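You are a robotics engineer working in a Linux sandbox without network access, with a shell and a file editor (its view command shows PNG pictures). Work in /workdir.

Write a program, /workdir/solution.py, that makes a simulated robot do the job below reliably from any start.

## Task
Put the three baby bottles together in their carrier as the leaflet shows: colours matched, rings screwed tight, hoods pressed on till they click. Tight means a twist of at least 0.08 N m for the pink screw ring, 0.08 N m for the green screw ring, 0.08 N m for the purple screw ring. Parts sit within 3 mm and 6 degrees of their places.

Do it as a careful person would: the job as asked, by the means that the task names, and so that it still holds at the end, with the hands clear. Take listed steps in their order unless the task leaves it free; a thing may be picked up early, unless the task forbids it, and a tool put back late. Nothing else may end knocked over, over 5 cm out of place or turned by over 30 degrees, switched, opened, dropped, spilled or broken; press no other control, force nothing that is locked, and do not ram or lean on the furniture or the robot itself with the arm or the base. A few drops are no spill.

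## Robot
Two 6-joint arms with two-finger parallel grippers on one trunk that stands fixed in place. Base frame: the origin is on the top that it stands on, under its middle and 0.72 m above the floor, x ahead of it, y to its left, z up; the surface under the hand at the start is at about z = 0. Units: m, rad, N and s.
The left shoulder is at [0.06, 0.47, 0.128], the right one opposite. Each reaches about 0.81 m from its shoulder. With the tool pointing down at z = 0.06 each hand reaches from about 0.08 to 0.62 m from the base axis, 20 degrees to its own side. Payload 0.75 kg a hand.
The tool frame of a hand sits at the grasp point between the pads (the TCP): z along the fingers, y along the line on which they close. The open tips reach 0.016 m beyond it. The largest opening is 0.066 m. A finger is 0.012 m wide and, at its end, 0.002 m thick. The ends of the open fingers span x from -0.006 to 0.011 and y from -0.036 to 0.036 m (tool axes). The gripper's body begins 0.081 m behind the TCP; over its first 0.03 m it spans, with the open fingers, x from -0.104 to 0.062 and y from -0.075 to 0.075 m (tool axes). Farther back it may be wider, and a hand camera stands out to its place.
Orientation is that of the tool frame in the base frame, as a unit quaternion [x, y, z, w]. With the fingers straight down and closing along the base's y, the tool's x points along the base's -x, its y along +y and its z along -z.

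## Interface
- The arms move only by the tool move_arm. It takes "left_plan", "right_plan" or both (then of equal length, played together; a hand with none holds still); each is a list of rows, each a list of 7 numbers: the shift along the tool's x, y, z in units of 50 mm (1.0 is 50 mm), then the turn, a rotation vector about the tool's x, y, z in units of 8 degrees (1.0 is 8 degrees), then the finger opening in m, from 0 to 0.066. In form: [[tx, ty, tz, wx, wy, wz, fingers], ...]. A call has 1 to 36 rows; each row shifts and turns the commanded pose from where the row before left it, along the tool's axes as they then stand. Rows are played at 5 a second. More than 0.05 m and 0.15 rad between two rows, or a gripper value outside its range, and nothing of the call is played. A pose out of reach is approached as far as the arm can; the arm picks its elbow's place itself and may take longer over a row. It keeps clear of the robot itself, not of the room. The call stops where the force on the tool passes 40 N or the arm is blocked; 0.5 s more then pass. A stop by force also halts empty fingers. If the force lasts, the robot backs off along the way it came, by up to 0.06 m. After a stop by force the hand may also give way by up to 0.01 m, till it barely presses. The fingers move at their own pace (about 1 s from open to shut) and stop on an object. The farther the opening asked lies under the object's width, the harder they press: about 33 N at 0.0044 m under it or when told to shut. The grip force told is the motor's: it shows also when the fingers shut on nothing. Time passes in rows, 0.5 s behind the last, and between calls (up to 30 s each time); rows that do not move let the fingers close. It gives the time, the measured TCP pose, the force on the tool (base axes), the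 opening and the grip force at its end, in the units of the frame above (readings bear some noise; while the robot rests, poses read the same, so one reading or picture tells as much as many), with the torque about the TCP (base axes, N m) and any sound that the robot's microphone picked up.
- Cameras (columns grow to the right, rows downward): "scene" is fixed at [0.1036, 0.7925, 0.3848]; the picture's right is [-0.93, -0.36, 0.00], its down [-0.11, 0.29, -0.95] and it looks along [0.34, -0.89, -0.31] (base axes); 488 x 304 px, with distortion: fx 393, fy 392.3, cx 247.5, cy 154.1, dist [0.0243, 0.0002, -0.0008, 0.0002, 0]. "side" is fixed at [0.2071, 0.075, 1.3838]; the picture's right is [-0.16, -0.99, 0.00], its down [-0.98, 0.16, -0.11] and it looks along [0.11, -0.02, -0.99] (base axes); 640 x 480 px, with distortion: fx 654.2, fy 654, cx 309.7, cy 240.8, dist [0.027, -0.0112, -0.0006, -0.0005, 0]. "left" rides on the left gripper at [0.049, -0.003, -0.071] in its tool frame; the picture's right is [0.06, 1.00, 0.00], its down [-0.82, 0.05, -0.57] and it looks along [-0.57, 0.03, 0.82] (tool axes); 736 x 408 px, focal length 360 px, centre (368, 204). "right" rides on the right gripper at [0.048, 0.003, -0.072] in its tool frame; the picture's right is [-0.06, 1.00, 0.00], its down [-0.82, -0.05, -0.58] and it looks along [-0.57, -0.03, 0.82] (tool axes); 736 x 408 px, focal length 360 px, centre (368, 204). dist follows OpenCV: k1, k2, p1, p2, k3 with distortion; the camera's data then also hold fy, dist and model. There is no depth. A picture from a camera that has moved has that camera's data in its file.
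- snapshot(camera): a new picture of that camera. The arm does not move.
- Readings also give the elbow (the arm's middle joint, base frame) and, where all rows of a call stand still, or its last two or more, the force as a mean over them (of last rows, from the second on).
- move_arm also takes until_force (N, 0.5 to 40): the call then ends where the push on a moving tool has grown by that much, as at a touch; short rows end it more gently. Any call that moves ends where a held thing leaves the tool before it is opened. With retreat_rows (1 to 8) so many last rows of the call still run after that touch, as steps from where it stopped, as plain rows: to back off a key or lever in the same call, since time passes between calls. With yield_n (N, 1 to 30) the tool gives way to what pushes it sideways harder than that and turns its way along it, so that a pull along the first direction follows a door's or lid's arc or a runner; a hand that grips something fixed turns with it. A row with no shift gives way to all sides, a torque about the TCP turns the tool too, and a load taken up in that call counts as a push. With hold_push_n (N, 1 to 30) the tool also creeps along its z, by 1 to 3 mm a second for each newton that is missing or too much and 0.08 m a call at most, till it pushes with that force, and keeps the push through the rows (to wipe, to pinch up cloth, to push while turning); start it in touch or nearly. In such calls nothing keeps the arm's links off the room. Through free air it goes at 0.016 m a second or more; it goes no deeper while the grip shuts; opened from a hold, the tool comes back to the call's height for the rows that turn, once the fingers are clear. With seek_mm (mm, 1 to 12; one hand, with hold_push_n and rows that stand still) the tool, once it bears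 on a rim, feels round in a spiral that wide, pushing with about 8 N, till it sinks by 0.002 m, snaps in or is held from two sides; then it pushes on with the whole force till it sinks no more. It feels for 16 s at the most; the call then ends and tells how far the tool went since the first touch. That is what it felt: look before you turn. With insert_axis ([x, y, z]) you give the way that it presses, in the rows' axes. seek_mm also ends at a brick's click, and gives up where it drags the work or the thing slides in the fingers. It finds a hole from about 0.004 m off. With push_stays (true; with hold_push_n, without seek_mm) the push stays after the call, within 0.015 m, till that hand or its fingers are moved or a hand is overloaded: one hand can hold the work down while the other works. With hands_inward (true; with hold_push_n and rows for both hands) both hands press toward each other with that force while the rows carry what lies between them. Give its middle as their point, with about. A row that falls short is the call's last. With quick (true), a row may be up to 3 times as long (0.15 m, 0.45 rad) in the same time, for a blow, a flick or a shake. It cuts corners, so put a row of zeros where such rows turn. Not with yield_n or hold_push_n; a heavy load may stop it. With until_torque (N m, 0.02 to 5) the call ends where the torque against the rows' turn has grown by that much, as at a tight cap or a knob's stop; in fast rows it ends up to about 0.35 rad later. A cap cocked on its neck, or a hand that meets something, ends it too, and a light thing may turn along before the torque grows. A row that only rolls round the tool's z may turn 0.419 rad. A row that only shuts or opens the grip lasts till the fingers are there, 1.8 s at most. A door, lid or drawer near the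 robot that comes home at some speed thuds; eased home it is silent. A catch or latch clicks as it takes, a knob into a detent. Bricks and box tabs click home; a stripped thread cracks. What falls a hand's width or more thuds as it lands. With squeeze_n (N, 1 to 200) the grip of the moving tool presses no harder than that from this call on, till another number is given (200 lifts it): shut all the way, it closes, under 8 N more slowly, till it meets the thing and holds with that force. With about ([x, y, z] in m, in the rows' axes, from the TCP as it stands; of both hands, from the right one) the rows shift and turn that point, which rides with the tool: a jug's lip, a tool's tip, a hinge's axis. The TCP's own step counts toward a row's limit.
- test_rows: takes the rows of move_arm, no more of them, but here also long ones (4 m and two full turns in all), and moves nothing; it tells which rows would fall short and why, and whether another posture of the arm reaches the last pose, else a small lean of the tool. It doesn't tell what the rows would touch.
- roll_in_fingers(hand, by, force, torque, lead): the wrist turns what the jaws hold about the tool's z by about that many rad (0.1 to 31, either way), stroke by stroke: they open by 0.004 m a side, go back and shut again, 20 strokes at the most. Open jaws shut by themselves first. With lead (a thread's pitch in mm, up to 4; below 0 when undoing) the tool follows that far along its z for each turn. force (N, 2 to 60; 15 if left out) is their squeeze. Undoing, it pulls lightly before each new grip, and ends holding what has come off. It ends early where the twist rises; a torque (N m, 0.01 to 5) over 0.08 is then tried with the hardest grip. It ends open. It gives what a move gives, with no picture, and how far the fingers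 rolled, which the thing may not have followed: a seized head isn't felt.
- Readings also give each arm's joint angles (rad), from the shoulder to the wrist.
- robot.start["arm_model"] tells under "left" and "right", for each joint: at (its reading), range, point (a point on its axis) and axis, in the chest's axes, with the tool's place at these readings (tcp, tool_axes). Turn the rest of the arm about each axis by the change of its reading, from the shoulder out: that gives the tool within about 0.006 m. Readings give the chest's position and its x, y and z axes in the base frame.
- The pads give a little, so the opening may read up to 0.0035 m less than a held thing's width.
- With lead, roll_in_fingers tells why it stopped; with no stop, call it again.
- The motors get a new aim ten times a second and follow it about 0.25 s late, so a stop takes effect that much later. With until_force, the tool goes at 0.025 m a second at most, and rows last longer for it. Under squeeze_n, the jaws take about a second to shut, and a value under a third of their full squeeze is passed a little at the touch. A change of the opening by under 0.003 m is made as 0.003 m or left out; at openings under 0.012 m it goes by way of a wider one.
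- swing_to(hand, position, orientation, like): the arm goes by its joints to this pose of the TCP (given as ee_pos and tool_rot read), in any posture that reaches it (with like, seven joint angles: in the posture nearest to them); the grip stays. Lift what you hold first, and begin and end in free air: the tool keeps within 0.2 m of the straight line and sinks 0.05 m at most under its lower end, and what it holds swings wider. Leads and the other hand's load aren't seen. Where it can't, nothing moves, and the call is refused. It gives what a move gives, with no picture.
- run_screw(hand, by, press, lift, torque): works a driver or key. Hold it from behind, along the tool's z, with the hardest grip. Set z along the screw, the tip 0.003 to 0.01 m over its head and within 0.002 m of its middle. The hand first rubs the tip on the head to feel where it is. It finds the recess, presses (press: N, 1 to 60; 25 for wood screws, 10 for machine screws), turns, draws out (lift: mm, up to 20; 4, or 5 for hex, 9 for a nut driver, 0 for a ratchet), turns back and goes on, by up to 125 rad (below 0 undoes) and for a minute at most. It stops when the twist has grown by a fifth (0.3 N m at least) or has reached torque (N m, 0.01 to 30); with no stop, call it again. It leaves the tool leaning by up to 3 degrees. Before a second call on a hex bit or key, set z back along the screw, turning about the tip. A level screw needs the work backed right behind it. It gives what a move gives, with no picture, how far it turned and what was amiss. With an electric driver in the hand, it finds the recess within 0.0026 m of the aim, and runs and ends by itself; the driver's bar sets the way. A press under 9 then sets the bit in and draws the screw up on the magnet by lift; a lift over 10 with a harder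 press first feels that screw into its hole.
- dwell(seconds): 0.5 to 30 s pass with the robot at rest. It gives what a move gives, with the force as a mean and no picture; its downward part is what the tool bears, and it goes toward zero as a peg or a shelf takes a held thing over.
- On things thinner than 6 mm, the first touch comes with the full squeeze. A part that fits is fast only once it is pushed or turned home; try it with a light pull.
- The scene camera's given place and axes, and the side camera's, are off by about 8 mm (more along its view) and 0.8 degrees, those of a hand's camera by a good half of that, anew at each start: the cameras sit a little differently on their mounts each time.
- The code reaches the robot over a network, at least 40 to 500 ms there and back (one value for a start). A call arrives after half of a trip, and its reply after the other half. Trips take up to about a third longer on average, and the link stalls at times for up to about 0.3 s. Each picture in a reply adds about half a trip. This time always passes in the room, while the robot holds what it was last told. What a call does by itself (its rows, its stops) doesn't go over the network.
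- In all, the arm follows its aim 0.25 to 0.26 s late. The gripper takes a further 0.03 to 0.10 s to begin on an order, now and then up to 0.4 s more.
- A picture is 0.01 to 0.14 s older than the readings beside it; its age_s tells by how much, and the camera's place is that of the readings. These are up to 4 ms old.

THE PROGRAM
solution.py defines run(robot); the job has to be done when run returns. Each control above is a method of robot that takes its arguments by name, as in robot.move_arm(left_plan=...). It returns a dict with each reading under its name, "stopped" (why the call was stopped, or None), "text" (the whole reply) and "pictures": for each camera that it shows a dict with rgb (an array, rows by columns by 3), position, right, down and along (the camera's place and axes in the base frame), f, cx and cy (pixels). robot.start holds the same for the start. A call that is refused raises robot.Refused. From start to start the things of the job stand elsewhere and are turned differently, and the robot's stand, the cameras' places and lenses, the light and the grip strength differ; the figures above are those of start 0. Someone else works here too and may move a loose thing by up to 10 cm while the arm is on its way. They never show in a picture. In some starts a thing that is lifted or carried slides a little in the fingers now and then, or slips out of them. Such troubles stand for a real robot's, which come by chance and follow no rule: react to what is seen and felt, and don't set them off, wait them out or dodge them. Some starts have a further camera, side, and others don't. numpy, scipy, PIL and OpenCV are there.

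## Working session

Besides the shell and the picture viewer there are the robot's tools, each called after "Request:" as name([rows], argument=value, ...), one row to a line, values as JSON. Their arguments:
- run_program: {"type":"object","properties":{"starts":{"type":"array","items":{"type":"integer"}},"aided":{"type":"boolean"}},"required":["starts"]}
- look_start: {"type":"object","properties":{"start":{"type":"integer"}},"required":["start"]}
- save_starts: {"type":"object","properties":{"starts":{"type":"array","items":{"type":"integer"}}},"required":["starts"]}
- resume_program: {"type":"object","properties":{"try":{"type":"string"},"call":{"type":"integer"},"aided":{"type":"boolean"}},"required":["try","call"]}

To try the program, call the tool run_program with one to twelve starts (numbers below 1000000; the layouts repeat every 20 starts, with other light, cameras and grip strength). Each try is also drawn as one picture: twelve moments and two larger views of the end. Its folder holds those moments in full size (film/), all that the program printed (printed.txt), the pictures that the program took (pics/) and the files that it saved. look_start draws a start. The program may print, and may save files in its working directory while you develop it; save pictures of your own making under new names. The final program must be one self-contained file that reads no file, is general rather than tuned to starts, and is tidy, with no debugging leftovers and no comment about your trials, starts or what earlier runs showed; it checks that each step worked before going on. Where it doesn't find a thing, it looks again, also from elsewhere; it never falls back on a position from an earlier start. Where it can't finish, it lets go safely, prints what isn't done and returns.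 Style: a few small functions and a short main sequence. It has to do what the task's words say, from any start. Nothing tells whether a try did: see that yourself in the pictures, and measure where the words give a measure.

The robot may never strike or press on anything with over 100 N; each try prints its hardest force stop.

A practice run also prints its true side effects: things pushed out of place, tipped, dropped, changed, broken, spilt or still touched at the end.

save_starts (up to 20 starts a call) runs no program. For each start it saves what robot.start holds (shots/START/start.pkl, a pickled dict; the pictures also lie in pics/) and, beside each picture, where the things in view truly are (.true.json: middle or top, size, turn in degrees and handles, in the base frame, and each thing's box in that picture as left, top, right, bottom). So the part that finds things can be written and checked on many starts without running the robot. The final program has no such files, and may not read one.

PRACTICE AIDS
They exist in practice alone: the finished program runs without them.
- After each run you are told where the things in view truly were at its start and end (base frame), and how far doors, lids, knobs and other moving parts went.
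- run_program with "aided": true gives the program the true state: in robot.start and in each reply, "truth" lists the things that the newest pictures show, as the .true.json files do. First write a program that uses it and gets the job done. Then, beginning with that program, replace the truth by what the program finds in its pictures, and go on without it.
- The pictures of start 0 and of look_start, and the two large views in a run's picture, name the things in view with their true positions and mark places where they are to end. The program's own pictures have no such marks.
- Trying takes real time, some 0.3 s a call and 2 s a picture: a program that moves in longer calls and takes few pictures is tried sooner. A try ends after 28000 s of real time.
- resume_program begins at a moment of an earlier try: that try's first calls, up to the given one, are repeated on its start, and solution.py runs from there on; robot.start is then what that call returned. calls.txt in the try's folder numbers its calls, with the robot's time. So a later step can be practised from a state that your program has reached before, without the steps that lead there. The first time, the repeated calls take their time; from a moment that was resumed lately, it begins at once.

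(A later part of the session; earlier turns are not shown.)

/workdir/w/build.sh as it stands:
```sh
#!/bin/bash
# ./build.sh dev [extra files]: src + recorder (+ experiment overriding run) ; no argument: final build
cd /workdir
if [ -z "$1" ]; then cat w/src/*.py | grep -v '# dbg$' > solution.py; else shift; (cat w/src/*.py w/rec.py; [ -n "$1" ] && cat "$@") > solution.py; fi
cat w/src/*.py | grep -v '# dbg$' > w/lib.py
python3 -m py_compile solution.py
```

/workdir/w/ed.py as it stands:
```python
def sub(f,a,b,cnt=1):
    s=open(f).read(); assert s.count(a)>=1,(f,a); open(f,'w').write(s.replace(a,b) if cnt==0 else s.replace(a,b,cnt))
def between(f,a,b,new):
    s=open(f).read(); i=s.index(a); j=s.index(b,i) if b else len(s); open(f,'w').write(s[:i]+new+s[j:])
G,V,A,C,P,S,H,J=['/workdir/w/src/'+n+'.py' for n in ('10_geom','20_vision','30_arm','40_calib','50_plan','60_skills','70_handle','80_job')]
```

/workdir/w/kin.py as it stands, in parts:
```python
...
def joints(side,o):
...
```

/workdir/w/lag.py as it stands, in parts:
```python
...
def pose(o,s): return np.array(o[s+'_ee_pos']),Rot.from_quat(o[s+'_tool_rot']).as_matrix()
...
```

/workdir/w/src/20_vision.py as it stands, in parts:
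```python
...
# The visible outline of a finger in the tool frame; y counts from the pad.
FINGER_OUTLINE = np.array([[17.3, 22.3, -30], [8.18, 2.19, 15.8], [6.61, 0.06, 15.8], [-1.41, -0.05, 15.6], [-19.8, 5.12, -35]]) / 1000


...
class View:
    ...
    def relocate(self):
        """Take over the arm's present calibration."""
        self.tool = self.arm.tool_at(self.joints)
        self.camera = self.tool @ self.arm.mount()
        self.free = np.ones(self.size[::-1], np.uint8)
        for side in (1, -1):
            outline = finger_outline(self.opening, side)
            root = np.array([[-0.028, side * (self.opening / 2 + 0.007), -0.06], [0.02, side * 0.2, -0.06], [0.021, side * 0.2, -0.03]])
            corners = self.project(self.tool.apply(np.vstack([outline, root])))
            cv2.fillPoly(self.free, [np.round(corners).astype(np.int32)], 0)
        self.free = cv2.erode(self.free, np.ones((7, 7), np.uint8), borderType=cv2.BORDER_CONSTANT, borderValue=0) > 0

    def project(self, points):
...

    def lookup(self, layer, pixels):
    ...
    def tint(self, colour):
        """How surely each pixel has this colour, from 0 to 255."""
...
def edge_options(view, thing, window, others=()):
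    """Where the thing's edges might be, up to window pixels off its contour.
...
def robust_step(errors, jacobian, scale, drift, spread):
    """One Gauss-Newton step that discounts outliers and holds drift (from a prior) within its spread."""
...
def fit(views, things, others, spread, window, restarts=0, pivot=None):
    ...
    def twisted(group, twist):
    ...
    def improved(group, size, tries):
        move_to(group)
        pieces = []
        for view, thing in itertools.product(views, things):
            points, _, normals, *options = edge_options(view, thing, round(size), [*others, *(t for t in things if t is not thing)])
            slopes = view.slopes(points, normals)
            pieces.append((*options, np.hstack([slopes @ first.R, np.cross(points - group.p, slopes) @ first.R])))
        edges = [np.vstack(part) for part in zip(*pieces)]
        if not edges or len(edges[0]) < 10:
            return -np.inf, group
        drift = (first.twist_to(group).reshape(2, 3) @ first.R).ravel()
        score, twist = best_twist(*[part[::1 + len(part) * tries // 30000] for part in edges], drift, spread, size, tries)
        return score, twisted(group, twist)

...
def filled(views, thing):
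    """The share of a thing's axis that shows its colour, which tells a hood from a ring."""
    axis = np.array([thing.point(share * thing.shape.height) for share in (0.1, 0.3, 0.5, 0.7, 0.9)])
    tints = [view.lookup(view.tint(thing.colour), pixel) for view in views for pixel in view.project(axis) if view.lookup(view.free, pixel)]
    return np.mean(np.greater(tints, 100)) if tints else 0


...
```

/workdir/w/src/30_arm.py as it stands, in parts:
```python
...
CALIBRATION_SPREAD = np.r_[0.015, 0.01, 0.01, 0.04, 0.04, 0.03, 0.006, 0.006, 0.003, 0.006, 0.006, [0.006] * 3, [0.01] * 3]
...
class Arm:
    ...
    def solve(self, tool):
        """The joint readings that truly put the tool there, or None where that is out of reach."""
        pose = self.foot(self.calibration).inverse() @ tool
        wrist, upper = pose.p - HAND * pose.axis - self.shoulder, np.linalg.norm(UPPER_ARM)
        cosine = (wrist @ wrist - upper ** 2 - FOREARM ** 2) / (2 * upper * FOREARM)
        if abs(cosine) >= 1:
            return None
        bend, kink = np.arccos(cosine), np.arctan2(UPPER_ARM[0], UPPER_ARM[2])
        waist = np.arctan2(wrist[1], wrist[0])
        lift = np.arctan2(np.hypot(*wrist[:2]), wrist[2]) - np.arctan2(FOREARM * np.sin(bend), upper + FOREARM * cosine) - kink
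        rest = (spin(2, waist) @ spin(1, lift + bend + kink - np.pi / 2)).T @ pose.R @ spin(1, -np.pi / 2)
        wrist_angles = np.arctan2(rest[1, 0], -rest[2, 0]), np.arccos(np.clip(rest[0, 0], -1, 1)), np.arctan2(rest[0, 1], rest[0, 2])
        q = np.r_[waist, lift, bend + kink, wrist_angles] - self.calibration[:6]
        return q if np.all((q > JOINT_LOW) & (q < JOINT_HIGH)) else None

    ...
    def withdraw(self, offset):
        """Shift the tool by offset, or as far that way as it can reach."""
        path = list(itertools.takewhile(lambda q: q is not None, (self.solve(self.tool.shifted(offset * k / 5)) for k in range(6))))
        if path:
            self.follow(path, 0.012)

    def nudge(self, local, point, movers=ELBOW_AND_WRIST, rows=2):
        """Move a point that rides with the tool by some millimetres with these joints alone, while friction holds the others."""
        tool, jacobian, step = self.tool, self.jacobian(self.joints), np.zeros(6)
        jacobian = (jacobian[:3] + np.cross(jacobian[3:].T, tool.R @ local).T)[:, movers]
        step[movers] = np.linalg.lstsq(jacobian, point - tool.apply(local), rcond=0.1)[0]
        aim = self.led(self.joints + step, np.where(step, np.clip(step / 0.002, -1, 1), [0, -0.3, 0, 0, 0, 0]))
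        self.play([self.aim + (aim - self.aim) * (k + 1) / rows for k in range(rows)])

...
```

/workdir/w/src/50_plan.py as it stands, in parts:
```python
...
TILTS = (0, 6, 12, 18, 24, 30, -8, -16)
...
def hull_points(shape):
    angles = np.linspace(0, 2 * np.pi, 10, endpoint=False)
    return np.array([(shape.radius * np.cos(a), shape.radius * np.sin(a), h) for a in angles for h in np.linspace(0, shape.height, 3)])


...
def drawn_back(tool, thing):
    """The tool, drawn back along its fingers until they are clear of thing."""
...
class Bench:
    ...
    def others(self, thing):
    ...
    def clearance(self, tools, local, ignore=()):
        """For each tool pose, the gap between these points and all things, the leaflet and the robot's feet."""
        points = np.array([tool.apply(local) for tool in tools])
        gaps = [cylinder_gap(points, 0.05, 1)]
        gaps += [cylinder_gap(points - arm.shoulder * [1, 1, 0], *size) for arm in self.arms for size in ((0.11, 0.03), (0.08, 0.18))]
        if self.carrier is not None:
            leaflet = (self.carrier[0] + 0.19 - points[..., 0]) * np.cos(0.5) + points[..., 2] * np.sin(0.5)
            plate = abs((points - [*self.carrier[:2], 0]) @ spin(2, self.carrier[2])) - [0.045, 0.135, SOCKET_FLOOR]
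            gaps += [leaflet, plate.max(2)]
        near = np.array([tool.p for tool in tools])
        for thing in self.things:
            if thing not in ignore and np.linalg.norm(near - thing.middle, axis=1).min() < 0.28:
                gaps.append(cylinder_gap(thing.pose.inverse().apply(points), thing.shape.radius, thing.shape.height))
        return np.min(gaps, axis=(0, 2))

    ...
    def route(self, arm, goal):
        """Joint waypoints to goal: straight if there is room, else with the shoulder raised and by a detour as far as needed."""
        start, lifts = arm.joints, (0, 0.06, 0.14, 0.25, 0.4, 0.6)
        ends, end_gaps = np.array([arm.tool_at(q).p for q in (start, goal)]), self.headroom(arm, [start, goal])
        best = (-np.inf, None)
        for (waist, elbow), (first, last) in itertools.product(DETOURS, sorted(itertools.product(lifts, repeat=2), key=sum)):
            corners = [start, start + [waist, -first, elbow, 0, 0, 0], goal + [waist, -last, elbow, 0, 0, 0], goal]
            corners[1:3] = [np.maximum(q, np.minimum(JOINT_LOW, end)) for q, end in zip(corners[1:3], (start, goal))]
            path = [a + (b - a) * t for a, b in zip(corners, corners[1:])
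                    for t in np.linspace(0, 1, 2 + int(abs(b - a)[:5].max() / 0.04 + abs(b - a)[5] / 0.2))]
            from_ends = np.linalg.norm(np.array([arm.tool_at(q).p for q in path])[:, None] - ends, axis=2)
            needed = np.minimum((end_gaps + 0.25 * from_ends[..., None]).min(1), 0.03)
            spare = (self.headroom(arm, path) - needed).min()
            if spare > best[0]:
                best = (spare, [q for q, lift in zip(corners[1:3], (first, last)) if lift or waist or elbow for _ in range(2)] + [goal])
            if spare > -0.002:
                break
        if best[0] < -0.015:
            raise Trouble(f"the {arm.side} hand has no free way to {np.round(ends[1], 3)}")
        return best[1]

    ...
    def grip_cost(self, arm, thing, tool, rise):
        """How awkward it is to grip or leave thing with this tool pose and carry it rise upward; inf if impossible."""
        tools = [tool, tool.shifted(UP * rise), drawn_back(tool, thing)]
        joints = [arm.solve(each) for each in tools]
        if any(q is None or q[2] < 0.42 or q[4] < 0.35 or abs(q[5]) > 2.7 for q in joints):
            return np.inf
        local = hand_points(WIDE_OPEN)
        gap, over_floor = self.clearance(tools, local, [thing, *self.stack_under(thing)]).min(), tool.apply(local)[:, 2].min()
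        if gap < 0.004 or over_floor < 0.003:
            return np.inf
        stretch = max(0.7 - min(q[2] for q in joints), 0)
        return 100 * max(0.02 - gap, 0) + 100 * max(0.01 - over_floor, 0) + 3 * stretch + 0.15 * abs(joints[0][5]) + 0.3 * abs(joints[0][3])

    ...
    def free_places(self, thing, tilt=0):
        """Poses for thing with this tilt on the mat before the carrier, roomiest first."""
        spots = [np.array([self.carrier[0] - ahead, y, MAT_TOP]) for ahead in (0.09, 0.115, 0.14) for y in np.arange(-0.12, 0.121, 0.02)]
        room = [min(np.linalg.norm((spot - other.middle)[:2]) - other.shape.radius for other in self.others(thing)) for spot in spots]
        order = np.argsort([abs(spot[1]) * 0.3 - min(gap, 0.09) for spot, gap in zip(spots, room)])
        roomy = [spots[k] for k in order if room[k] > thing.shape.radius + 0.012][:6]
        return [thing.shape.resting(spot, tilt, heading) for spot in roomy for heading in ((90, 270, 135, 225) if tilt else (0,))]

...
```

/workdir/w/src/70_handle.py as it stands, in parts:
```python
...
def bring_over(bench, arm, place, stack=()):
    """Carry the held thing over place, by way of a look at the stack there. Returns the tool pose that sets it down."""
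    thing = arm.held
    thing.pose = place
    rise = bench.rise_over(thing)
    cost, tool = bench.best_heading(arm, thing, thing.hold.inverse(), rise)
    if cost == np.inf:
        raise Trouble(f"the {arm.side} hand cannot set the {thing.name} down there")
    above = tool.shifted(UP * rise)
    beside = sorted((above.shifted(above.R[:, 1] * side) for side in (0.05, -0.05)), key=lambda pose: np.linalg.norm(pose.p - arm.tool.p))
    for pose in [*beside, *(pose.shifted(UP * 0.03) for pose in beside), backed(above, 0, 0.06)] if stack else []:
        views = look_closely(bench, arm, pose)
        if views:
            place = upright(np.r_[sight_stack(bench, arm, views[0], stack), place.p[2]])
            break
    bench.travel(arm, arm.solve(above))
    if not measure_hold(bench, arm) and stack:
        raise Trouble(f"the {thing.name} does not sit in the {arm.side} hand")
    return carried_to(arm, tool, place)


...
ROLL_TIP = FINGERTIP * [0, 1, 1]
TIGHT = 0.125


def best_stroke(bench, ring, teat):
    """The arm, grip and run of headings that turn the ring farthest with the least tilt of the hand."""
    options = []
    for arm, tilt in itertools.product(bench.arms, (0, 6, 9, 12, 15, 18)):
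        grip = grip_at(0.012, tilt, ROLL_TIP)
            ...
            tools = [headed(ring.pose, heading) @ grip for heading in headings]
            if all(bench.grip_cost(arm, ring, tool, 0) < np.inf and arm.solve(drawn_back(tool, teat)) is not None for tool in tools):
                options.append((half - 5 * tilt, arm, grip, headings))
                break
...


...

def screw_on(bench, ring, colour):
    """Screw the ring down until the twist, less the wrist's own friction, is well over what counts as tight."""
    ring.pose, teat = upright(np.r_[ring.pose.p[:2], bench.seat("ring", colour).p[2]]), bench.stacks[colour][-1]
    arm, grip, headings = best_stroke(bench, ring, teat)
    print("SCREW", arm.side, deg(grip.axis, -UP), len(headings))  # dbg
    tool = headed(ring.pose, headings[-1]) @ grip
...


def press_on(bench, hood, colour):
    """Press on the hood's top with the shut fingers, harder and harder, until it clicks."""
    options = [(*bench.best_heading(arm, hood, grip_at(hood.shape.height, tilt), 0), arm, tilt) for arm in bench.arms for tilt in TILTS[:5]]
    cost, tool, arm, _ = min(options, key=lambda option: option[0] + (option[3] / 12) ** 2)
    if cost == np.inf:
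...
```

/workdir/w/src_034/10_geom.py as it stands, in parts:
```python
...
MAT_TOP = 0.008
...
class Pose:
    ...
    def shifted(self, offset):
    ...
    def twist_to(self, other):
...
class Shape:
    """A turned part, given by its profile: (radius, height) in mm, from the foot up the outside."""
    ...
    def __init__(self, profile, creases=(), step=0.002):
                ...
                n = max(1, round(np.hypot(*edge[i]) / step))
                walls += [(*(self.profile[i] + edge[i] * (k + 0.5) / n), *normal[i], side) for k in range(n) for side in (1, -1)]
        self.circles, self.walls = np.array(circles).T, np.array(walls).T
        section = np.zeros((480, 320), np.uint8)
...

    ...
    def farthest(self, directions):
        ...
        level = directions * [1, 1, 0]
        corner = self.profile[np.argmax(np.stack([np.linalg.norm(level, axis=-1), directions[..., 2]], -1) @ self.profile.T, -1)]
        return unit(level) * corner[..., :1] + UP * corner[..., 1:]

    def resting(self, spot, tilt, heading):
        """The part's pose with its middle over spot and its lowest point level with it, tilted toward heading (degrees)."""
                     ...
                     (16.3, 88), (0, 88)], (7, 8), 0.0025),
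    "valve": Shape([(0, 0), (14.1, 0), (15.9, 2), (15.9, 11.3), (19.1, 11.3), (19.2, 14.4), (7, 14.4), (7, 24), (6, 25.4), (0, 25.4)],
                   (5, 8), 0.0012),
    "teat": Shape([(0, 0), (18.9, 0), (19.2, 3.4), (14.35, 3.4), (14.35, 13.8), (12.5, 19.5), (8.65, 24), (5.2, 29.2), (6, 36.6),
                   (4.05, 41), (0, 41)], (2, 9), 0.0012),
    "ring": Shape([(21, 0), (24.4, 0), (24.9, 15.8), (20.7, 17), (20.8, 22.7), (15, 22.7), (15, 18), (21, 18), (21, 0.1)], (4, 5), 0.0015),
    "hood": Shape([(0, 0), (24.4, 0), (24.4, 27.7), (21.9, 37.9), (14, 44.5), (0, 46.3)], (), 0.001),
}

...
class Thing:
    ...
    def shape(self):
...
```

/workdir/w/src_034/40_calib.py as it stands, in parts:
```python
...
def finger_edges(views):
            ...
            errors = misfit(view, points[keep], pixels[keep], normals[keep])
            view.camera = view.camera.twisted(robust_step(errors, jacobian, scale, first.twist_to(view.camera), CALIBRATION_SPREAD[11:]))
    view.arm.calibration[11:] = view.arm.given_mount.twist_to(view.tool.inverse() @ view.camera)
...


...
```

```bash
cd /workdir/w; python3 - <<'EOF'
from ed import *
sub(G,'''                walls += [(*(self.profile[i] + edge[i] * (k + 0.5) / n), *normal[i], side) for k in range(n) for side in (1, -1)]''',
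'''                walls += [(*(self.profile[i] + edge[i] * (k + 0.5) / n), *normal[i], side)
                          for k in range(n) for side in (1, -1)]''')
sub(G,'''        corner = self.profile[np.argmax(np.stack([np.linalg.norm(level, axis=-1), directions[..., 2]], -1) @ self.profile.T, -1)]''',
'''        in_section = np.stack([np.linalg.norm(level, axis=-1), directions[..., 2]], -1)
        corner = self.profile[np.argmax(in_section @ self.profile.T, -1)]''')
between(G,'    "valve": Shape(','    "hood": Shape(','''    "valve": Shape([(0, 0), (14.1, 0), (15.9, 2), (15.9, 11.3), (19.1, 11.3), (19.2, 14.4), (7, 14.4), (7, 24), (6, 25.4),
                    (0, 25.4)], (5, 8), 0.0012),
    "teat": Shape([(0, 0), (18.9, 0), (19.2, 3.4), (14.35, 3.4), (14.35, 13.8), (12.5, 19.5), (8.65, 24), (5.2, 29.2),
                   (6, 36.6), (4.05, 41), (0, 41)], (2, 9), 0.0012),
    "ring": Shape([(21, 0), (24.4, 0), (24.9, 15.8), (20.7, 17), (20.8, 22.7), (15, 22.7), (15, 18), (21, 18), (21, 0.1)],
                  (4, 5), 0.0015),
''')
sub(V,'[6.61, 0.06, 15.8], [-1.41, -0.05, 15.6], [-19.8, 5.12, -35]]) / 1000','[6.61, 0.06, 15.8], [-1.41, -0.05, 15.6],\n                           [-19.8, 5.12, -35]]) / 1000')
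sub(V,'''root = np.array([[-0.028, side * (self.opening / 2 + 0.007), -0.06], [0.02, side * 0.2, -0.06], [0.021, side * 0.2, -0.03]])''',
'''root = np.array([[-0.028, self.opening / 2 + 0.007, -0.06], [0.02, 0.2, -0.06], [0.021, 0.2, -0.03]]) * [1, side, 1]''')
sub(V,'''            points, _, normals, *options = edge_options(view, thing, round(size), [*others, *(t for t in things if t is not thing)])''',
'''            rest = [*others, *(each for each in things if each is not thing)]
            points, _, normals, *options = edge_options(view, thing, round(size), rest)''')
sub(V,'''    tints = [view.lookup(view.tint(thing.colour), pixel) for view in views for pixel in view.project(axis) if view.lookup(view.free, pixel)]''',
'''    tints = [view.lookup(view.tint(thing.colour), pixel)
             for view in views for pixel in view.project(axis) if view.lookup(view.free, pixel)]''')
sub(A,'''        wrist_angles = np.arctan2(rest[1, 0], -rest[2, 0]), np.arccos(np.clip(rest[0, 0], -1, 1)), np.arctan2(rest[0, 1], rest[0, 2])
        q = np.r_[waist, lift, bend + kink, wrist_angles] - self.calibration[:6]''',
'''        forearm_roll, hand_roll = np.arctan2(rest[1, 0], -rest[2, 0]), np.arctan2(rest[0, 1], rest[0, 2])
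        pitch = np.arccos(np.clip(rest[0, 0], -1, 1))
        q = np.r_[waist, lift, bend + kink, forearm_roll, pitch, hand_roll] - self.calibration[:6]''')
sub(A,'''        path = list(itertools.takewhile(lambda q: q is not None, (self.solve(self.tool.shifted(offset * k / 5)) for k in range(6))))''',
'''        steps = (self.solve(self.tool.shifted(offset * k / 5)) for k in range(6))
        path = list(itertools.takewhile(lambda q: q is not None, steps))''')
sub(A,'by some millimetres with these joints alone, while friction holds the others.','by some millimetres with these joints alone; friction holds the others.')
sub(C,'''            view.camera = view.camera.twisted(robust_step(errors, jacobian, scale, first.twist_to(view.camera), CALIBRATION_SPREAD[11:]))''',
'''            step = robust_step(errors, jacobian, scale, first.twist_to(view.camera), CALIBRATION_SPREAD[11:])
            view.camera = view.camera.twisted(step)''')
sub(P,'''    angles = np.linspace(0, 2 * np.pi, 10, endpoint=False)
    return np.array([(shape.radius * np.cos(a), shape.radius * np.sin(a), h) for a in angles for h in np.linspace(0, shape.height, 3)])''',
'''    angles, heights = np.linspace(0, 2 * np.pi, 10, endpoint=False), np.linspace(0, shape.height, 3)
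    return np.array([(shape.radius * np.cos(a), shape.radius * np.sin(a), h) for a in angles for h in heights])''')
sub(P,'''*size) for arm in self.arms for size in ((0.11, 0.03), (0.08, 0.18))]''','''*size)
                 for arm in self.arms for size in ((0.11, 0.03), (0.08, 0.18))]''')
sub(P,'straight if there is room, else with the shoulder raised and by a detour as far as needed.','straight if there is room, else with the shoulder raised and by a detour as needed.')
sub(P,'''                best = (spare, [q for q, lift in zip(corners[1:3], (first, last)) if lift or waist or elbow for _ in range(2)] + [goal])''',
'''                bends = [q for q, lift in zip(corners[1:3], (first, last)) if lift or waist or elbow]
                best = (spare, [q for q in bends for _ in range(2)] + [goal])''')
sub(P,'''        stretch = max(0.7 - min(q[2] for q in joints), 0)
        return 100 * max(0.02 - gap, 0) + 100 * max(0.01 - over_floor, 0) + 3 * stretch + 0.15 * abs(joints[0][5]) + 0.3 * abs(joints[0][3])''',
'''        tightness, stretch = max(0.02 - gap, 0) + max(0.01 - over_floor, 0), max(0.7 - min(q[2] for q in joints), 0)
        return 100 * tightness + 3 * stretch + 0.15 * abs(joints[0][5]) + 0.3 * abs(joints[0][3])''')
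between(P,'        spots = [np.array([self.carrier[0] - ahead','        order = ','''        spots = [np.array([self.carrier[0] - ahead, y, MAT_TOP])
                 for ahead in (0.09, 0.115, 0.14) for y in np.arange(-0.12, 0.121, 0.02)]
        room = [min(np.linalg.norm((spot - other.middle)[:2]) - other.shape.radius for other in self.others(thing))
                for spot in spots]
''')
sub(P,'''        return [thing.shape.resting(spot, tilt, heading) for spot in roomy for heading in ((90, 270, 135, 225) if tilt else (0,))]''',
'''        headings = (90, 270, 135, 225) if tilt else (0,)
        return [thing.shape.resting(spot, tilt, heading) for spot in roomy for heading in headings]''')
sub(H,'''    beside = sorted((above.shifted(above.R[:, 1] * side) for side in (0.05, -0.05)), key=lambda pose: np.linalg.norm(pose.p - arm.tool.p))''',
'''    beside = [above.shifted(above.R[:, 1] * side) for side in (0.05, -0.05)]
    beside.sort(key=lambda pose: np.linalg.norm(pose.p - arm.tool.p))''')
sub(H,'''< np.inf and arm.solve(drawn_back(tool, teat)) is not None for tool in tools):''','''< np.inf and arm.solve(drawn_back(tool, teat)) is not None
                   for tool in tools):''')
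sub(H,'''tilt), 0), arm, tilt) for arm in bench.arms for tilt in TILTS[:5]]''','''tilt), 0), arm, tilt)
               for arm in bench.arms for tilt in TILTS[:5]]''')
sub(H,'''def screw_on(bench, ring, colour):
    """Screw the ring down until the twist, less the wrist's own friction, is well over what counts as tight."""''',
'''def screw_on(bench, ring, colour):
    """Screw the ring down until the twist, less the wrist's own friction, is well over what counts as tight.

    The push grows while the ring stays loose, and eases where the fingers slide under it.
    """''')
sub(H,'TIGHT = 0.125\n','TIGHT = 0.125  # N m\n')
EOF
awk 'length>128 && !/# dbg$/ {print FILENAME":"FNR}' src/*.py; cd ..; w/build.sh dev && echo built
```

```text
built
```

Request:
run_program(starts=[30,31,32,33,34,35])

```text
start 30: the program ran to its end; ended at 1668 s after 1010 calls; force stops 0; side effects: none; picture: runs/035_start30/film.png
truly, at the start (base frame, m): pink baby bottle middle [0.509, 0.287, 0.06], turned 146.0 degrees; air valve middle [0.285, 0.28, 0.021], turned -96.0 degrees; rubber teat middle [0.274, 0.104, 0.029], turned -65.0 degrees; green baby bottle middle [0.363, 0.309, 0.06], turned 52.0 degrees; air valve middle [0.194, 0.066, 0.017], turned -104.0 degrees; rubber teat middle [0.177, -0.048, 0.021], turned 0.0 degrees; purple baby bottle middle [0.379, 0.212, 0.06], turned -16.0 degrees; air valve middle [0.214, 0.221, 0.021], turned -106.0 degrees; rubber teat middle [0.267, 0.036, 0.029], turned 20.0 degrees; pink screw ring middle [0.533, -0.219, 0.02], turned -1.0 degrees; pink bottle hood middle [0.525, -0.341, 0.031], turned -70.0 degrees; green screw ring middle [0.438, -0.286, 0.02], turned -163.0 degrees; green bottle hood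 middle [0.355, -0.335, 0.031], turned -149.0 degrees; purple screw ring middle [0.288, -0.178, 0.02], turned -115.0 degrees; purple bottle hood middle [0.234, -0.292, 0.031], turned 42.0 degrees; bottle carrier middle [0.385, -0.01, 0.026], turned -90.0 degrees
truly, at the end (base frame, m): pink baby bottle middle [0.383, 0.079, 0.068], turned -14.0 degrees; air valve middle [0.383, 0.079, 0.122], turned 120.0 degrees; rubber teat middle [0.384, -0.011, 0.144], turned -152.0 degrees; green baby bottle middle [0.385, -0.01, 0.068], turned -50.0 degrees; air valve middle [0.385, -0.098, 0.122], turned 120.0 degrees; rubber teat middle [0.384, -0.098, 0.144], turned -168.0 degrees; purple baby bottle middle [0.385, -0.098, 0.068], turned -135.0 degrees; air valve middle [0.384, -0.01, 0.122], turned -177.0 degrees; rubber teat middle [0.383, 0.079, 0.144], turned 15.0 degrees; pink screw ring middle [0.383, 0.079, 0.121], turned -26.0 degrees; pink bottle hood middle [0.383, 0.079, 0.149], turned -55.0 degrees; green screw ring middle [0.385, -0.01, 0.121], turned -25.0 degrees; green bottle hood middle [0.385, -0.01, 0.149], turned -120.0 degrees; purple screw ring middle [0.385, -0.098, 0.121], turned 142.0 degrees; purple bottle hood middle [0.385, -0.098, 0.149], turned 44.0 degrees; purple towel middle [0.309, 0.54, 0.013], its own corners [[0.376, 0.369, 0.007], [0.442, 0.632, 0.003], [0.211, 0.708, 0.005], [0.175, 0.452, 0.003]], 53% lying open

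start 31: the program ran to its end; ended at 1496 s after 990 calls; force stops 0; side effects: none; picture: runs/035_start31/film.png
truly, at the start (base frame, m): pink baby bottle middle [0.554, 0.38, 0.06], turned 54.0 degrees; air valve middle [0.252, 0.353, 0.021], turned -68.0 degrees; rubber teat middle [0.208, -0.069, 0.029], turned 1.0 degrees; green baby bottle middle [0.349, 0.383, 0.06], turned 86.0 degrees; air valve middle [0.106, 0.244, 0.013], turned 153.0 degrees; rubber teat middle [0.215, 0.129, 0.029], turned 87.0 degrees; purple baby bottle middle [0.446, 0.305, 0.06], turned -154.0 degrees; air valve middle [0.279, 0.168, 0.021], turned -1.0 degrees; rubber teat middle [0.254, 0.067, 0.029], turned 40.0 degrees; pink screw ring middle [0.5, -0.115, 0.02], turned -94.0 degrees; pink bottle hood middle [0.481, -0.204, 0.031], turned -169.0 degrees; green screw ring middle [0.377, -0.124, 0.02], turned 83.0 degrees; green bottle hood middle [0.4, -0.247, 0.031], turned -31.0 degrees; purple screw ring middle [0.291, -0.208, 0.02], turned 92.0 degrees; purple bottle hood middle [0.208, -0.172, 0.031], turned 104.0 degrees; bottle carrier middle [0.385, 0.09, 0.026], turned -90.0 degrees
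truly, at the end (base frame, m): pink baby bottle middle [0.385, 0.179, 0.068], turned -122.0 degrees; air valve middle [0.385, 0.179, 0.122], turned 156.0 degrees; rubber teat middle [0.384, 0.179, 0.144], turned -94.0 degrees; green baby bottle middle [0.384, 0.091, 0.068], turned -76.0 degrees; air valve middle [0.384, 0.003, 0.122], turned 102.0 degrees; rubber teat middle [0.384, 0.09, 0.144], turned -31.0 degrees; purple baby bottle middle [0.384, 0.003, 0.068], turned 108.0 degrees; air valve middle [0.384, 0.09, 0.122], turned -29.0 degrees; rubber teat middle [0.384, 0.003, 0.144], turned -44.0 degrees; pink screw ring middle [0.385, 0.179, 0.121], turned -32.0 degrees; pink bottle hood middle [0.385, 0.179, 0.149], turned -96.0 degrees; green screw ring middle [0.384, 0.091, 0.121], turned -124.0 degrees; green bottle hood middle [0.384, 0.091, 0.149], turned 29.0 degrees; purple screw ring middle [0.384, 0.003, 0.121], turned -109.0 degrees; purple bottle hood middle [0.384, 0.003, 0.149], turned 86.0 degrees; purple towel middle [0.309, 0.64, 0.013], its own corners [[0.376, 0.469, 0.007], [0.442, 0.732, 0.003], [0.211, 0.808, 0.005], [0.175, 0.552, 0.003]], 53% lying open

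start 32: the program ran to its end; ended at 1878 s after 1014 calls; force stops 0; side effects: none; picture: runs/035_start32/film.png
truly, at the start (base frame, m): pink baby bottle middle [0.41, 0.321, 0.06], turned -32.0 degrees; air valve middle [0.249, 0.288, 0.021], turned -163.0 degrees; rubber teat middle [0.286, 0.216, 0.029], turned 80.0 degrees; green baby bottle middle [0.496, 0.325, 0.06], turned 50.0 degrees; air valve middle [0.198, 0.117, 0.018], turned 61.0 degrees; rubber teat middle [0.15, 0.226, 0.021], turned -3.0 degrees; purple baby bottle middle [0.505, 0.214, 0.06], turned 178.0 degrees; air valve middle [0.27, -0.053, 0.021], turned 73.0 degrees; rubber teat middle [0.157, -0.018, 0.021], turned -23.0 degrees; pink screw ring middle [0.468, -0.232, 0.02], turned -94.0 degrees; pink bottle hood middle [0.5, -0.305, 0.031], turned -87.0 degrees; green screw ring middle [0.357, -0.24, 0.02], turned -97.0 degrees; green bottle hood middle [0.373, -0.329, 0.031], turned 147.0 degrees; purple screw ring middle [0.276, -0.327, 0.02], turned -43.0 degrees; purple bottle hood middle [0.197, -0.246, 0.029], turned -36.0 degrees; bottle carrier middle [0.385, -0.01, 0.026], turned -90.0 degrees
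truly, at the end (base frame, m): pink baby bottle middle [0.384, 0.078, 0.068], turned 168.0 degrees; air valve middle [0.384, 0.078, 0.122], turned 95.0 degrees; rubber teat middle [0.384, -0.009, 0.144], turned 0.0 degrees; green baby bottle middle [0.384, -0.01, 0.068], turned -60.0 degrees; air valve middle [0.383, -0.01, 0.122], turned 81.0 degrees; rubber teat middle [0.383, 0.079, 0.144], turned -116.0 degrees; purple baby bottle middle [0.384, -0.099, 0.068], turned -8.0 degrees; air valve middle [0.385, -0.098, 0.122], turned 173.0 degrees; rubber teat middle [0.384, -0.098, 0.144], turned 178.0 degrees; pink screw ring middle [0.384, 0.078, 0.121], turned 92.0 degrees; pink bottle hood middle [0.384, 0.078, 0.149], turned 4.0 degrees; green screw ring middle [0.384, -0.01, 0.121], turned 2.0 degrees; green bottle hood middle [0.384, -0.01, 0.149], turned 177.0 degrees; purple screw ring middle [0.384, -0.099, 0.121], turned 24.0 degrees; purple bottle hood middle [0.384, -0.099, 0.149], turned -79.0 degrees; purple towel middle [0.309, 0.54, 0.013], its own corners [[0.376, 0.369, 0.007], [0.442, 0.632, 0.003], [0.211, 0.708, 0.005], [0.175, 0.452, 0.003]], 53% lying open

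start 33: the program ran to its end; ended at 1710 s after 1101 calls; force stops 0; side effects: none; picture: runs/035_start33/film.png
truly, at the start (base frame, m): pink baby bottle middle [0.428, 0.3, 0.06], turned -117.0 degrees; air valve middle [0.208, 0.121, 0.021], turned -135.0 degrees; rubber teat middle [0.253, 0.035, 0.029], turned -22.0 degrees; green baby bottle middle [0.521, 0.316, 0.06], turned -21.0 degrees; air valve middle [0.265, 0.244, 0.021], turned 89.0 degrees; rubber teat middle [0.138, -0.087, 0.021], turned -74.0 degrees; purple baby bottle middle [0.485, 0.202, 0.06], turned -142.0 degrees; air valve middle [0.213, 0.252, 0.021], turned -1.0 degrees; rubber teat middle [0.267, -0.088, 0.029], turned -161.0 degrees; pink screw ring middle [0.522, -0.237, 0.02], turned 101.0 degrees; pink bottle hood middle [0.5, -0.305, 0.031], turned -87.0 degrees; green screw ring middle [0.422, -0.225, 0.02], turned 139.0 degrees; green bottle hood middle [0.354, -0.349, 0.031], turned -82.0 degrees; purple screw ring middle [0.125, -0.215, 0.012], turned -140.0 degrees; purple bottle hood middle [0.307, -0.221, 0.031], turned -80.0 degrees; bottle carrier middle [0.385, -0.01, 0.026], turned -90.0 degrees
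truly, at the end (base frame, m): pink baby bottle middle [0.384, 0.077, 0.068], turned 82.0 degrees; air valve middle [0.383, -0.098, 0.122], turned 60.0 degrees; rubber teat middle [0.383, 0.078, 0.144], turned -112.0 degrees; green baby bottle middle [0.384, -0.01, 0.068], turned -141.0 degrees; air valve middle [0.384, -0.01, 0.122], turned 1.0 degrees; rubber teat middle [0.383, -0.098, 0.144], turned 124.0 degrees; purple baby bottle middle [0.384, -0.098, 0.068], turned 28.0 degrees; air valve middle [0.383, 0.078, 0.122], turned -150.0 degrees; rubber teat middle [0.384, -0.01, 0.144], turned -114.0 degrees; pink screw ring middle [0.384, 0.077, 0.121], turned 142.0 degrees; pink bottle hood middle [0.384, 0.077, 0.149], turned 13.0 degrees; green screw ring middle [0.384, -0.01, 0.121], turned -100.0 degrees; green bottle hood middle [0.384, -0.01, 0.149], turned -54.0 degrees; purple screw ring middle [0.384, -0.098, 0.121], turned -107.0 degrees; purple bottle hood middle [0.384, -0.098, 0.149], turned -80.0 degrees; purple towel middle [0.309, 0.54, 0.013], its own corners [[0.376, 0.369, 0.007], [0.442, 0.632, 0.003], [0.211, 0.708, 0.005], [0.175, 0.452, 0.003]], 53% lying open

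start 34: the program ran to its end; ended at 1600 s after 985 calls; force stops 0; side effects: none; picture: runs/035_start34/film.png
truly, at the start (base frame, m): pink baby bottle middle [0.514, 0.313, 0.06], turned -24.0 degrees; air valve middle [0.277, 0.223, 0.021], turned -157.0 degrees; rubber teat middle [0.212, 0.261, 0.029], turned 44.0 degrees; green baby bottle middle [0.472, 0.217, 0.06], turned 94.0 degrees; air valve middle [0.274, 0.026, 0.021], turned 43.0 degrees; rubber teat middle [0.192, 0.141, 0.025], turned -150.0 degrees; purple baby bottle middle [0.355, 0.254, 0.06], turned 59.0 degrees; air valve middle [0.195, -0.006, 0.017], turned -10.0 degrees; rubber teat middle [0.246, -0.075, 0.029], turned -61.0 degrees; pink screw ring middle [0.332, -0.297, 0.02], turned -83.0 degrees; pink bottle hood middle [0.536, -0.214, 0.031], turned 69.0 degrees; green screw ring middle [0.4, -0.215, 0.02], turned -92.0 degrees; green bottle hood middle [0.4, -0.305, 0.031], turned -84.0 degrees; purple screw ring middle [0.213, -0.28, 0.02], turned 129.0 degrees; purple bottle hood middle [0.237, -0.179, 0.031], turned 86.0 degrees; bottle carrier middle [0.385, -0.01, 0.026], turned -90.0 degrees
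truly, at the end (base frame, m): pink baby bottle middle [0.385, 0.077, 0.068], turned 159.0 degrees; air valve middle [0.385, 0.077, 0.122], turned 62.0 degrees; rubber teat middle [0.385, 0.078, 0.144], turned -85.0 degrees; green baby bottle middle [0.384, -0.011, 0.068], turned 15.0 degrees; air valve middle [0.383, -0.01, 0.122], turned 33.0 degrees; purple baby bottle middle [0.384, -0.099, 0.068], turned -83.0 degrees; air valve middle [0.383, -0.099, 0.122], turned -101.0 degrees; rubber teat middle [0.384, -0.098, 0.144], turned 115.0 degrees; pink screw ring middle [0.385, 0.077, 0.121], turned 38.0 degrees; pink bottle hood middle [0.385, 0.077, 0.149], turned -20.0 degrees; green screw ring middle [0.384, -0.011, 0.121], turned 0.0 degrees; green bottle hood middle [0.384, -0.011, 0.149], turned -53.0 degrees; purple screw ring middle [0.384, -0.099, 0.121], turned 160.0 degrees; purple bottle hood middle [0.384, -0.099, 0.149], turned 56.0 degrees; purple towel middle [0.309, 0.54, 0.013], its own corners [[0.376, 0.369, 0.007], [0.442, 0.632, 0.003], [0.211, 0.708, 0.005], [0.175, 0.452, 0.003]], 53% lying open

start 35: the program ran to its end; ended at 2051 s after 1423 calls; force stops 0; side effects: none; picture: runs/035_start35/film.png
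truly, at the start (base frame, m): pink baby bottle middle [0.541, 0.303, 0.06], turned -167.0 degrees; air valve middle [0.285, 0.28, 0.021], turned -96.0 degrees; rubber teat middle [0.216, 0.145, 0.029], turned 74.0 degrees; green baby bottle middle [0.378, 0.192, 0.06], turned 120.0 degrees; air valve middle [0.209, 0.254, 0.021], turned 128.0 degrees; rubber teat middle [0.124, 0.041, 0.021], turned -11.0 degrees; purple baby bottle middle [0.381, 0.29, 0.06], turned 60.0 degrees; air valve middle [0.29, 0.068, 0.021], turned -50.0 degrees; rubber teat middle [0.229, -0.088, 0.029], turned 166.0 degrees; pink screw ring middle [0.457, -0.213, 0.02], turned 98.0 degrees; pink bottle hood middle [0.506, -0.324, 0.031], turned -77.0 degrees; green screw ring middle [0.382, -0.223, 0.02], turned -146.0 degrees; green bottle hood middle [0.384, -0.315, 0.031], turned 58.0 degrees; purple screw ring middle [0.191, -0.192, 0.017], turned 72.0 degrees; purple bottle hood middle [0.285, -0.343, 0.031], turned -165.0 degrees; bottle carrier middle [0.385, -0.01, 0.026], turned -90.0 degrees
truly, at the end (base frame, m): pink baby bottle middle [0.385, 0.078, 0.068], turned 61.0 degrees; air valve middle [0.386, 0.078, 0.122], turned 126.0 degrees; rubber teat middle [0.386, 0.079, 0.144], turned -33.0 degrees; green baby bottle middle [0.384, -0.011, 0.068], turned -26.0 degrees; air valve middle [0.385, -0.01, 0.122], turned -2.0 degrees; rubber teat middle [0.384, -0.097, 0.144], turned -94.0 degrees; purple baby bottle middle [0.385, -0.097, 0.068], turned -125.0 degrees; air valve middle [0.384, -0.096, 0.122], turned -70.0 degrees; rubber teat middle [0.384, -0.01, 0.144], turned 51.0 degrees; pink screw ring middle [0.385, 0.078, 0.121], turned -129.0 degrees; pink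 bottle hood middle [0.385, 0.078, 0.149], turned 4.0 degrees; green screw ring middle [0.384, -0.011, 0.121], turned -35.0 degrees; green bottle hood middle [0.384, -0.011, 0.149], turned 9.0 degrees; purple screw ring middle [0.385, -0.097, 0.121], turned 153.0 degrees; purple bottle hood middle [0.385, -0.097, 0.149], turned -150.0 degrees; purple towel middle [0.309, 0.54, 0.013], its own corners [[0.376, 0.369, 0.007], [0.442, 0.633, 0.003], [0.211, 0.708, 0.005], [0.175, 0.452, 0.003]], 53% lying open
```

```bash
cd /workdir; cp -r w/src w/src_035; for k in 30 31 32 33 34 35; do echo "== $k"; grep 'Trying\|Giving\|Traceback\|Not done\|All three\|missing .(\|While\|stray\|thud\|crack\|out of reach' runs/035_start$k/log.txt | cut -c1-170; done; grep 'teat' runs/035_start34/log.txt | grep 'CARRY\|SEAT.*green\|stack' | sed 's/  */ /g' | cut -c1-110; ls runs/035_start34/film | tail -4
```

```text
== 30
[1010] All three bottles are together.
== 31
[990] All three bottles are together.
== 32
[224] Trying again, as the blue valve is not where it was.
[1014] All three bottles are together.
== 33
[96] Trying again, as the left arm was stopped: stopped in row 4 (left hand): the held thing left the tool; the commanded pose is now the measured one.
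[156] missing [('teat', 'amber')]
[477] Trying again, as no teat for the green socket is to be seen.
[1101] All three bottles are together.
== 34
[985] All three bottles are together.
== 35
[98] Trying again, as the left arm was stopped: stopped in row 4 (left hand): the held thing left the tool; the commanded pose is now the measured one.
[177] Trying again, as the left arm was stopped: stopped in row 9 (left hand): the held thing left the tool; the commanded pose is now the measured one.
[311] Trying again, as the left arm was stopped: stopped in row 5 (left hand): the held thing left the tool; the commanded pose is now the measured one.
[1170] Trying again, as the green hood does not sit in the right hand.
[1423] All three bottles are together.
[344] CARRY amber teat to pink left 0 direct
[379] CARRY amber teat to purple right 0 direct
[410] SEAT amber teat green [ 240. -115.2] 16.7
[414] SEAT amber teat green [ 240.1 -115.7] 17.4
[414] CARRY amber teat to green left 12 direct
[452] SEAT amber teat green [ 1. -0.] 0.3
[469] stack amber teat 0.94 [-0.1 -0.5 -0. ]
[554] stack amber teat 0.86 [-0.6 -0.4 0. ]
[712] stack amber teat 0.92 [-0.8 -0.7 0. ]
08_918s.png
09_1130s.png
10_1323s.png
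11_1600s.png
```

View /workdir/runs/035_start34/film.png

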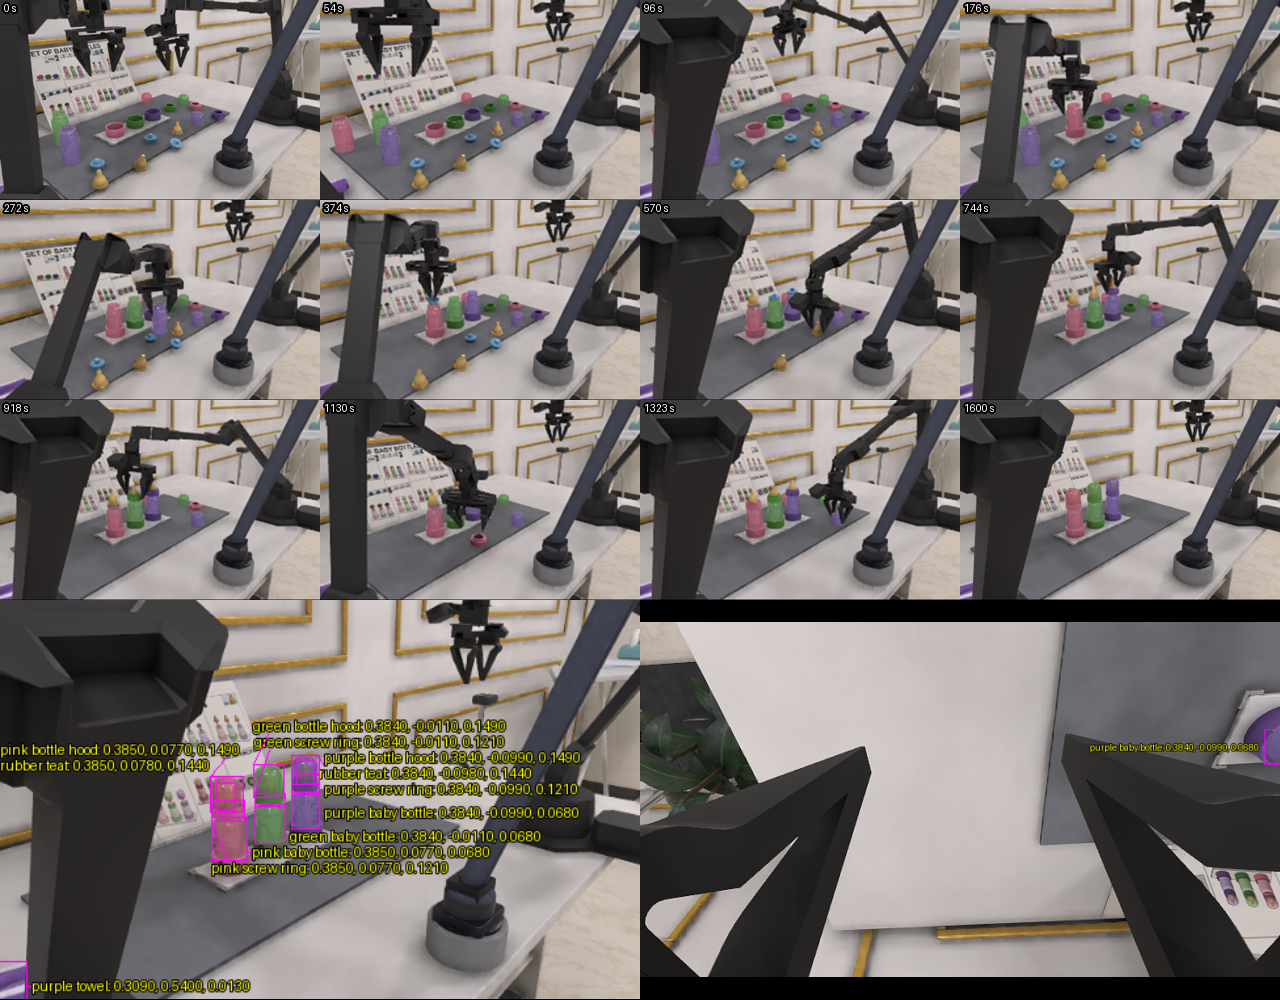

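```bash
cd /workdir; cat w/build.sh; w/build.sh; wc solution.py; diff -r w/src w/src_035 && echo same; grep -n -i -E "dbg|debug|trial|start [0-9]|run [0-9]|TODO|open\(|pickle|truth" solution.py
```

```text
#!/bin/bash
# ./build.sh dev [extra files]: src + recorder (+ experiment overriding run) ; no argument: final build
cd /workdir
if [ -z "$1" ]; then cat w/src/*.py | grep -v '# dbg$' > solution.py; else shift; (cat w/src/*.py w/rec.py; [ -n "$1" ] && cat "$@") > solution.py; fi
cat w/src/*.py | grep -v '# dbg$' > w/lib.py
python3 -m py_compile solution.py
 1640 10038 81769 solution.py
same
533:    """One arm: its kinematics, what its readings mean in truth, and its motion against joint friction."""
```

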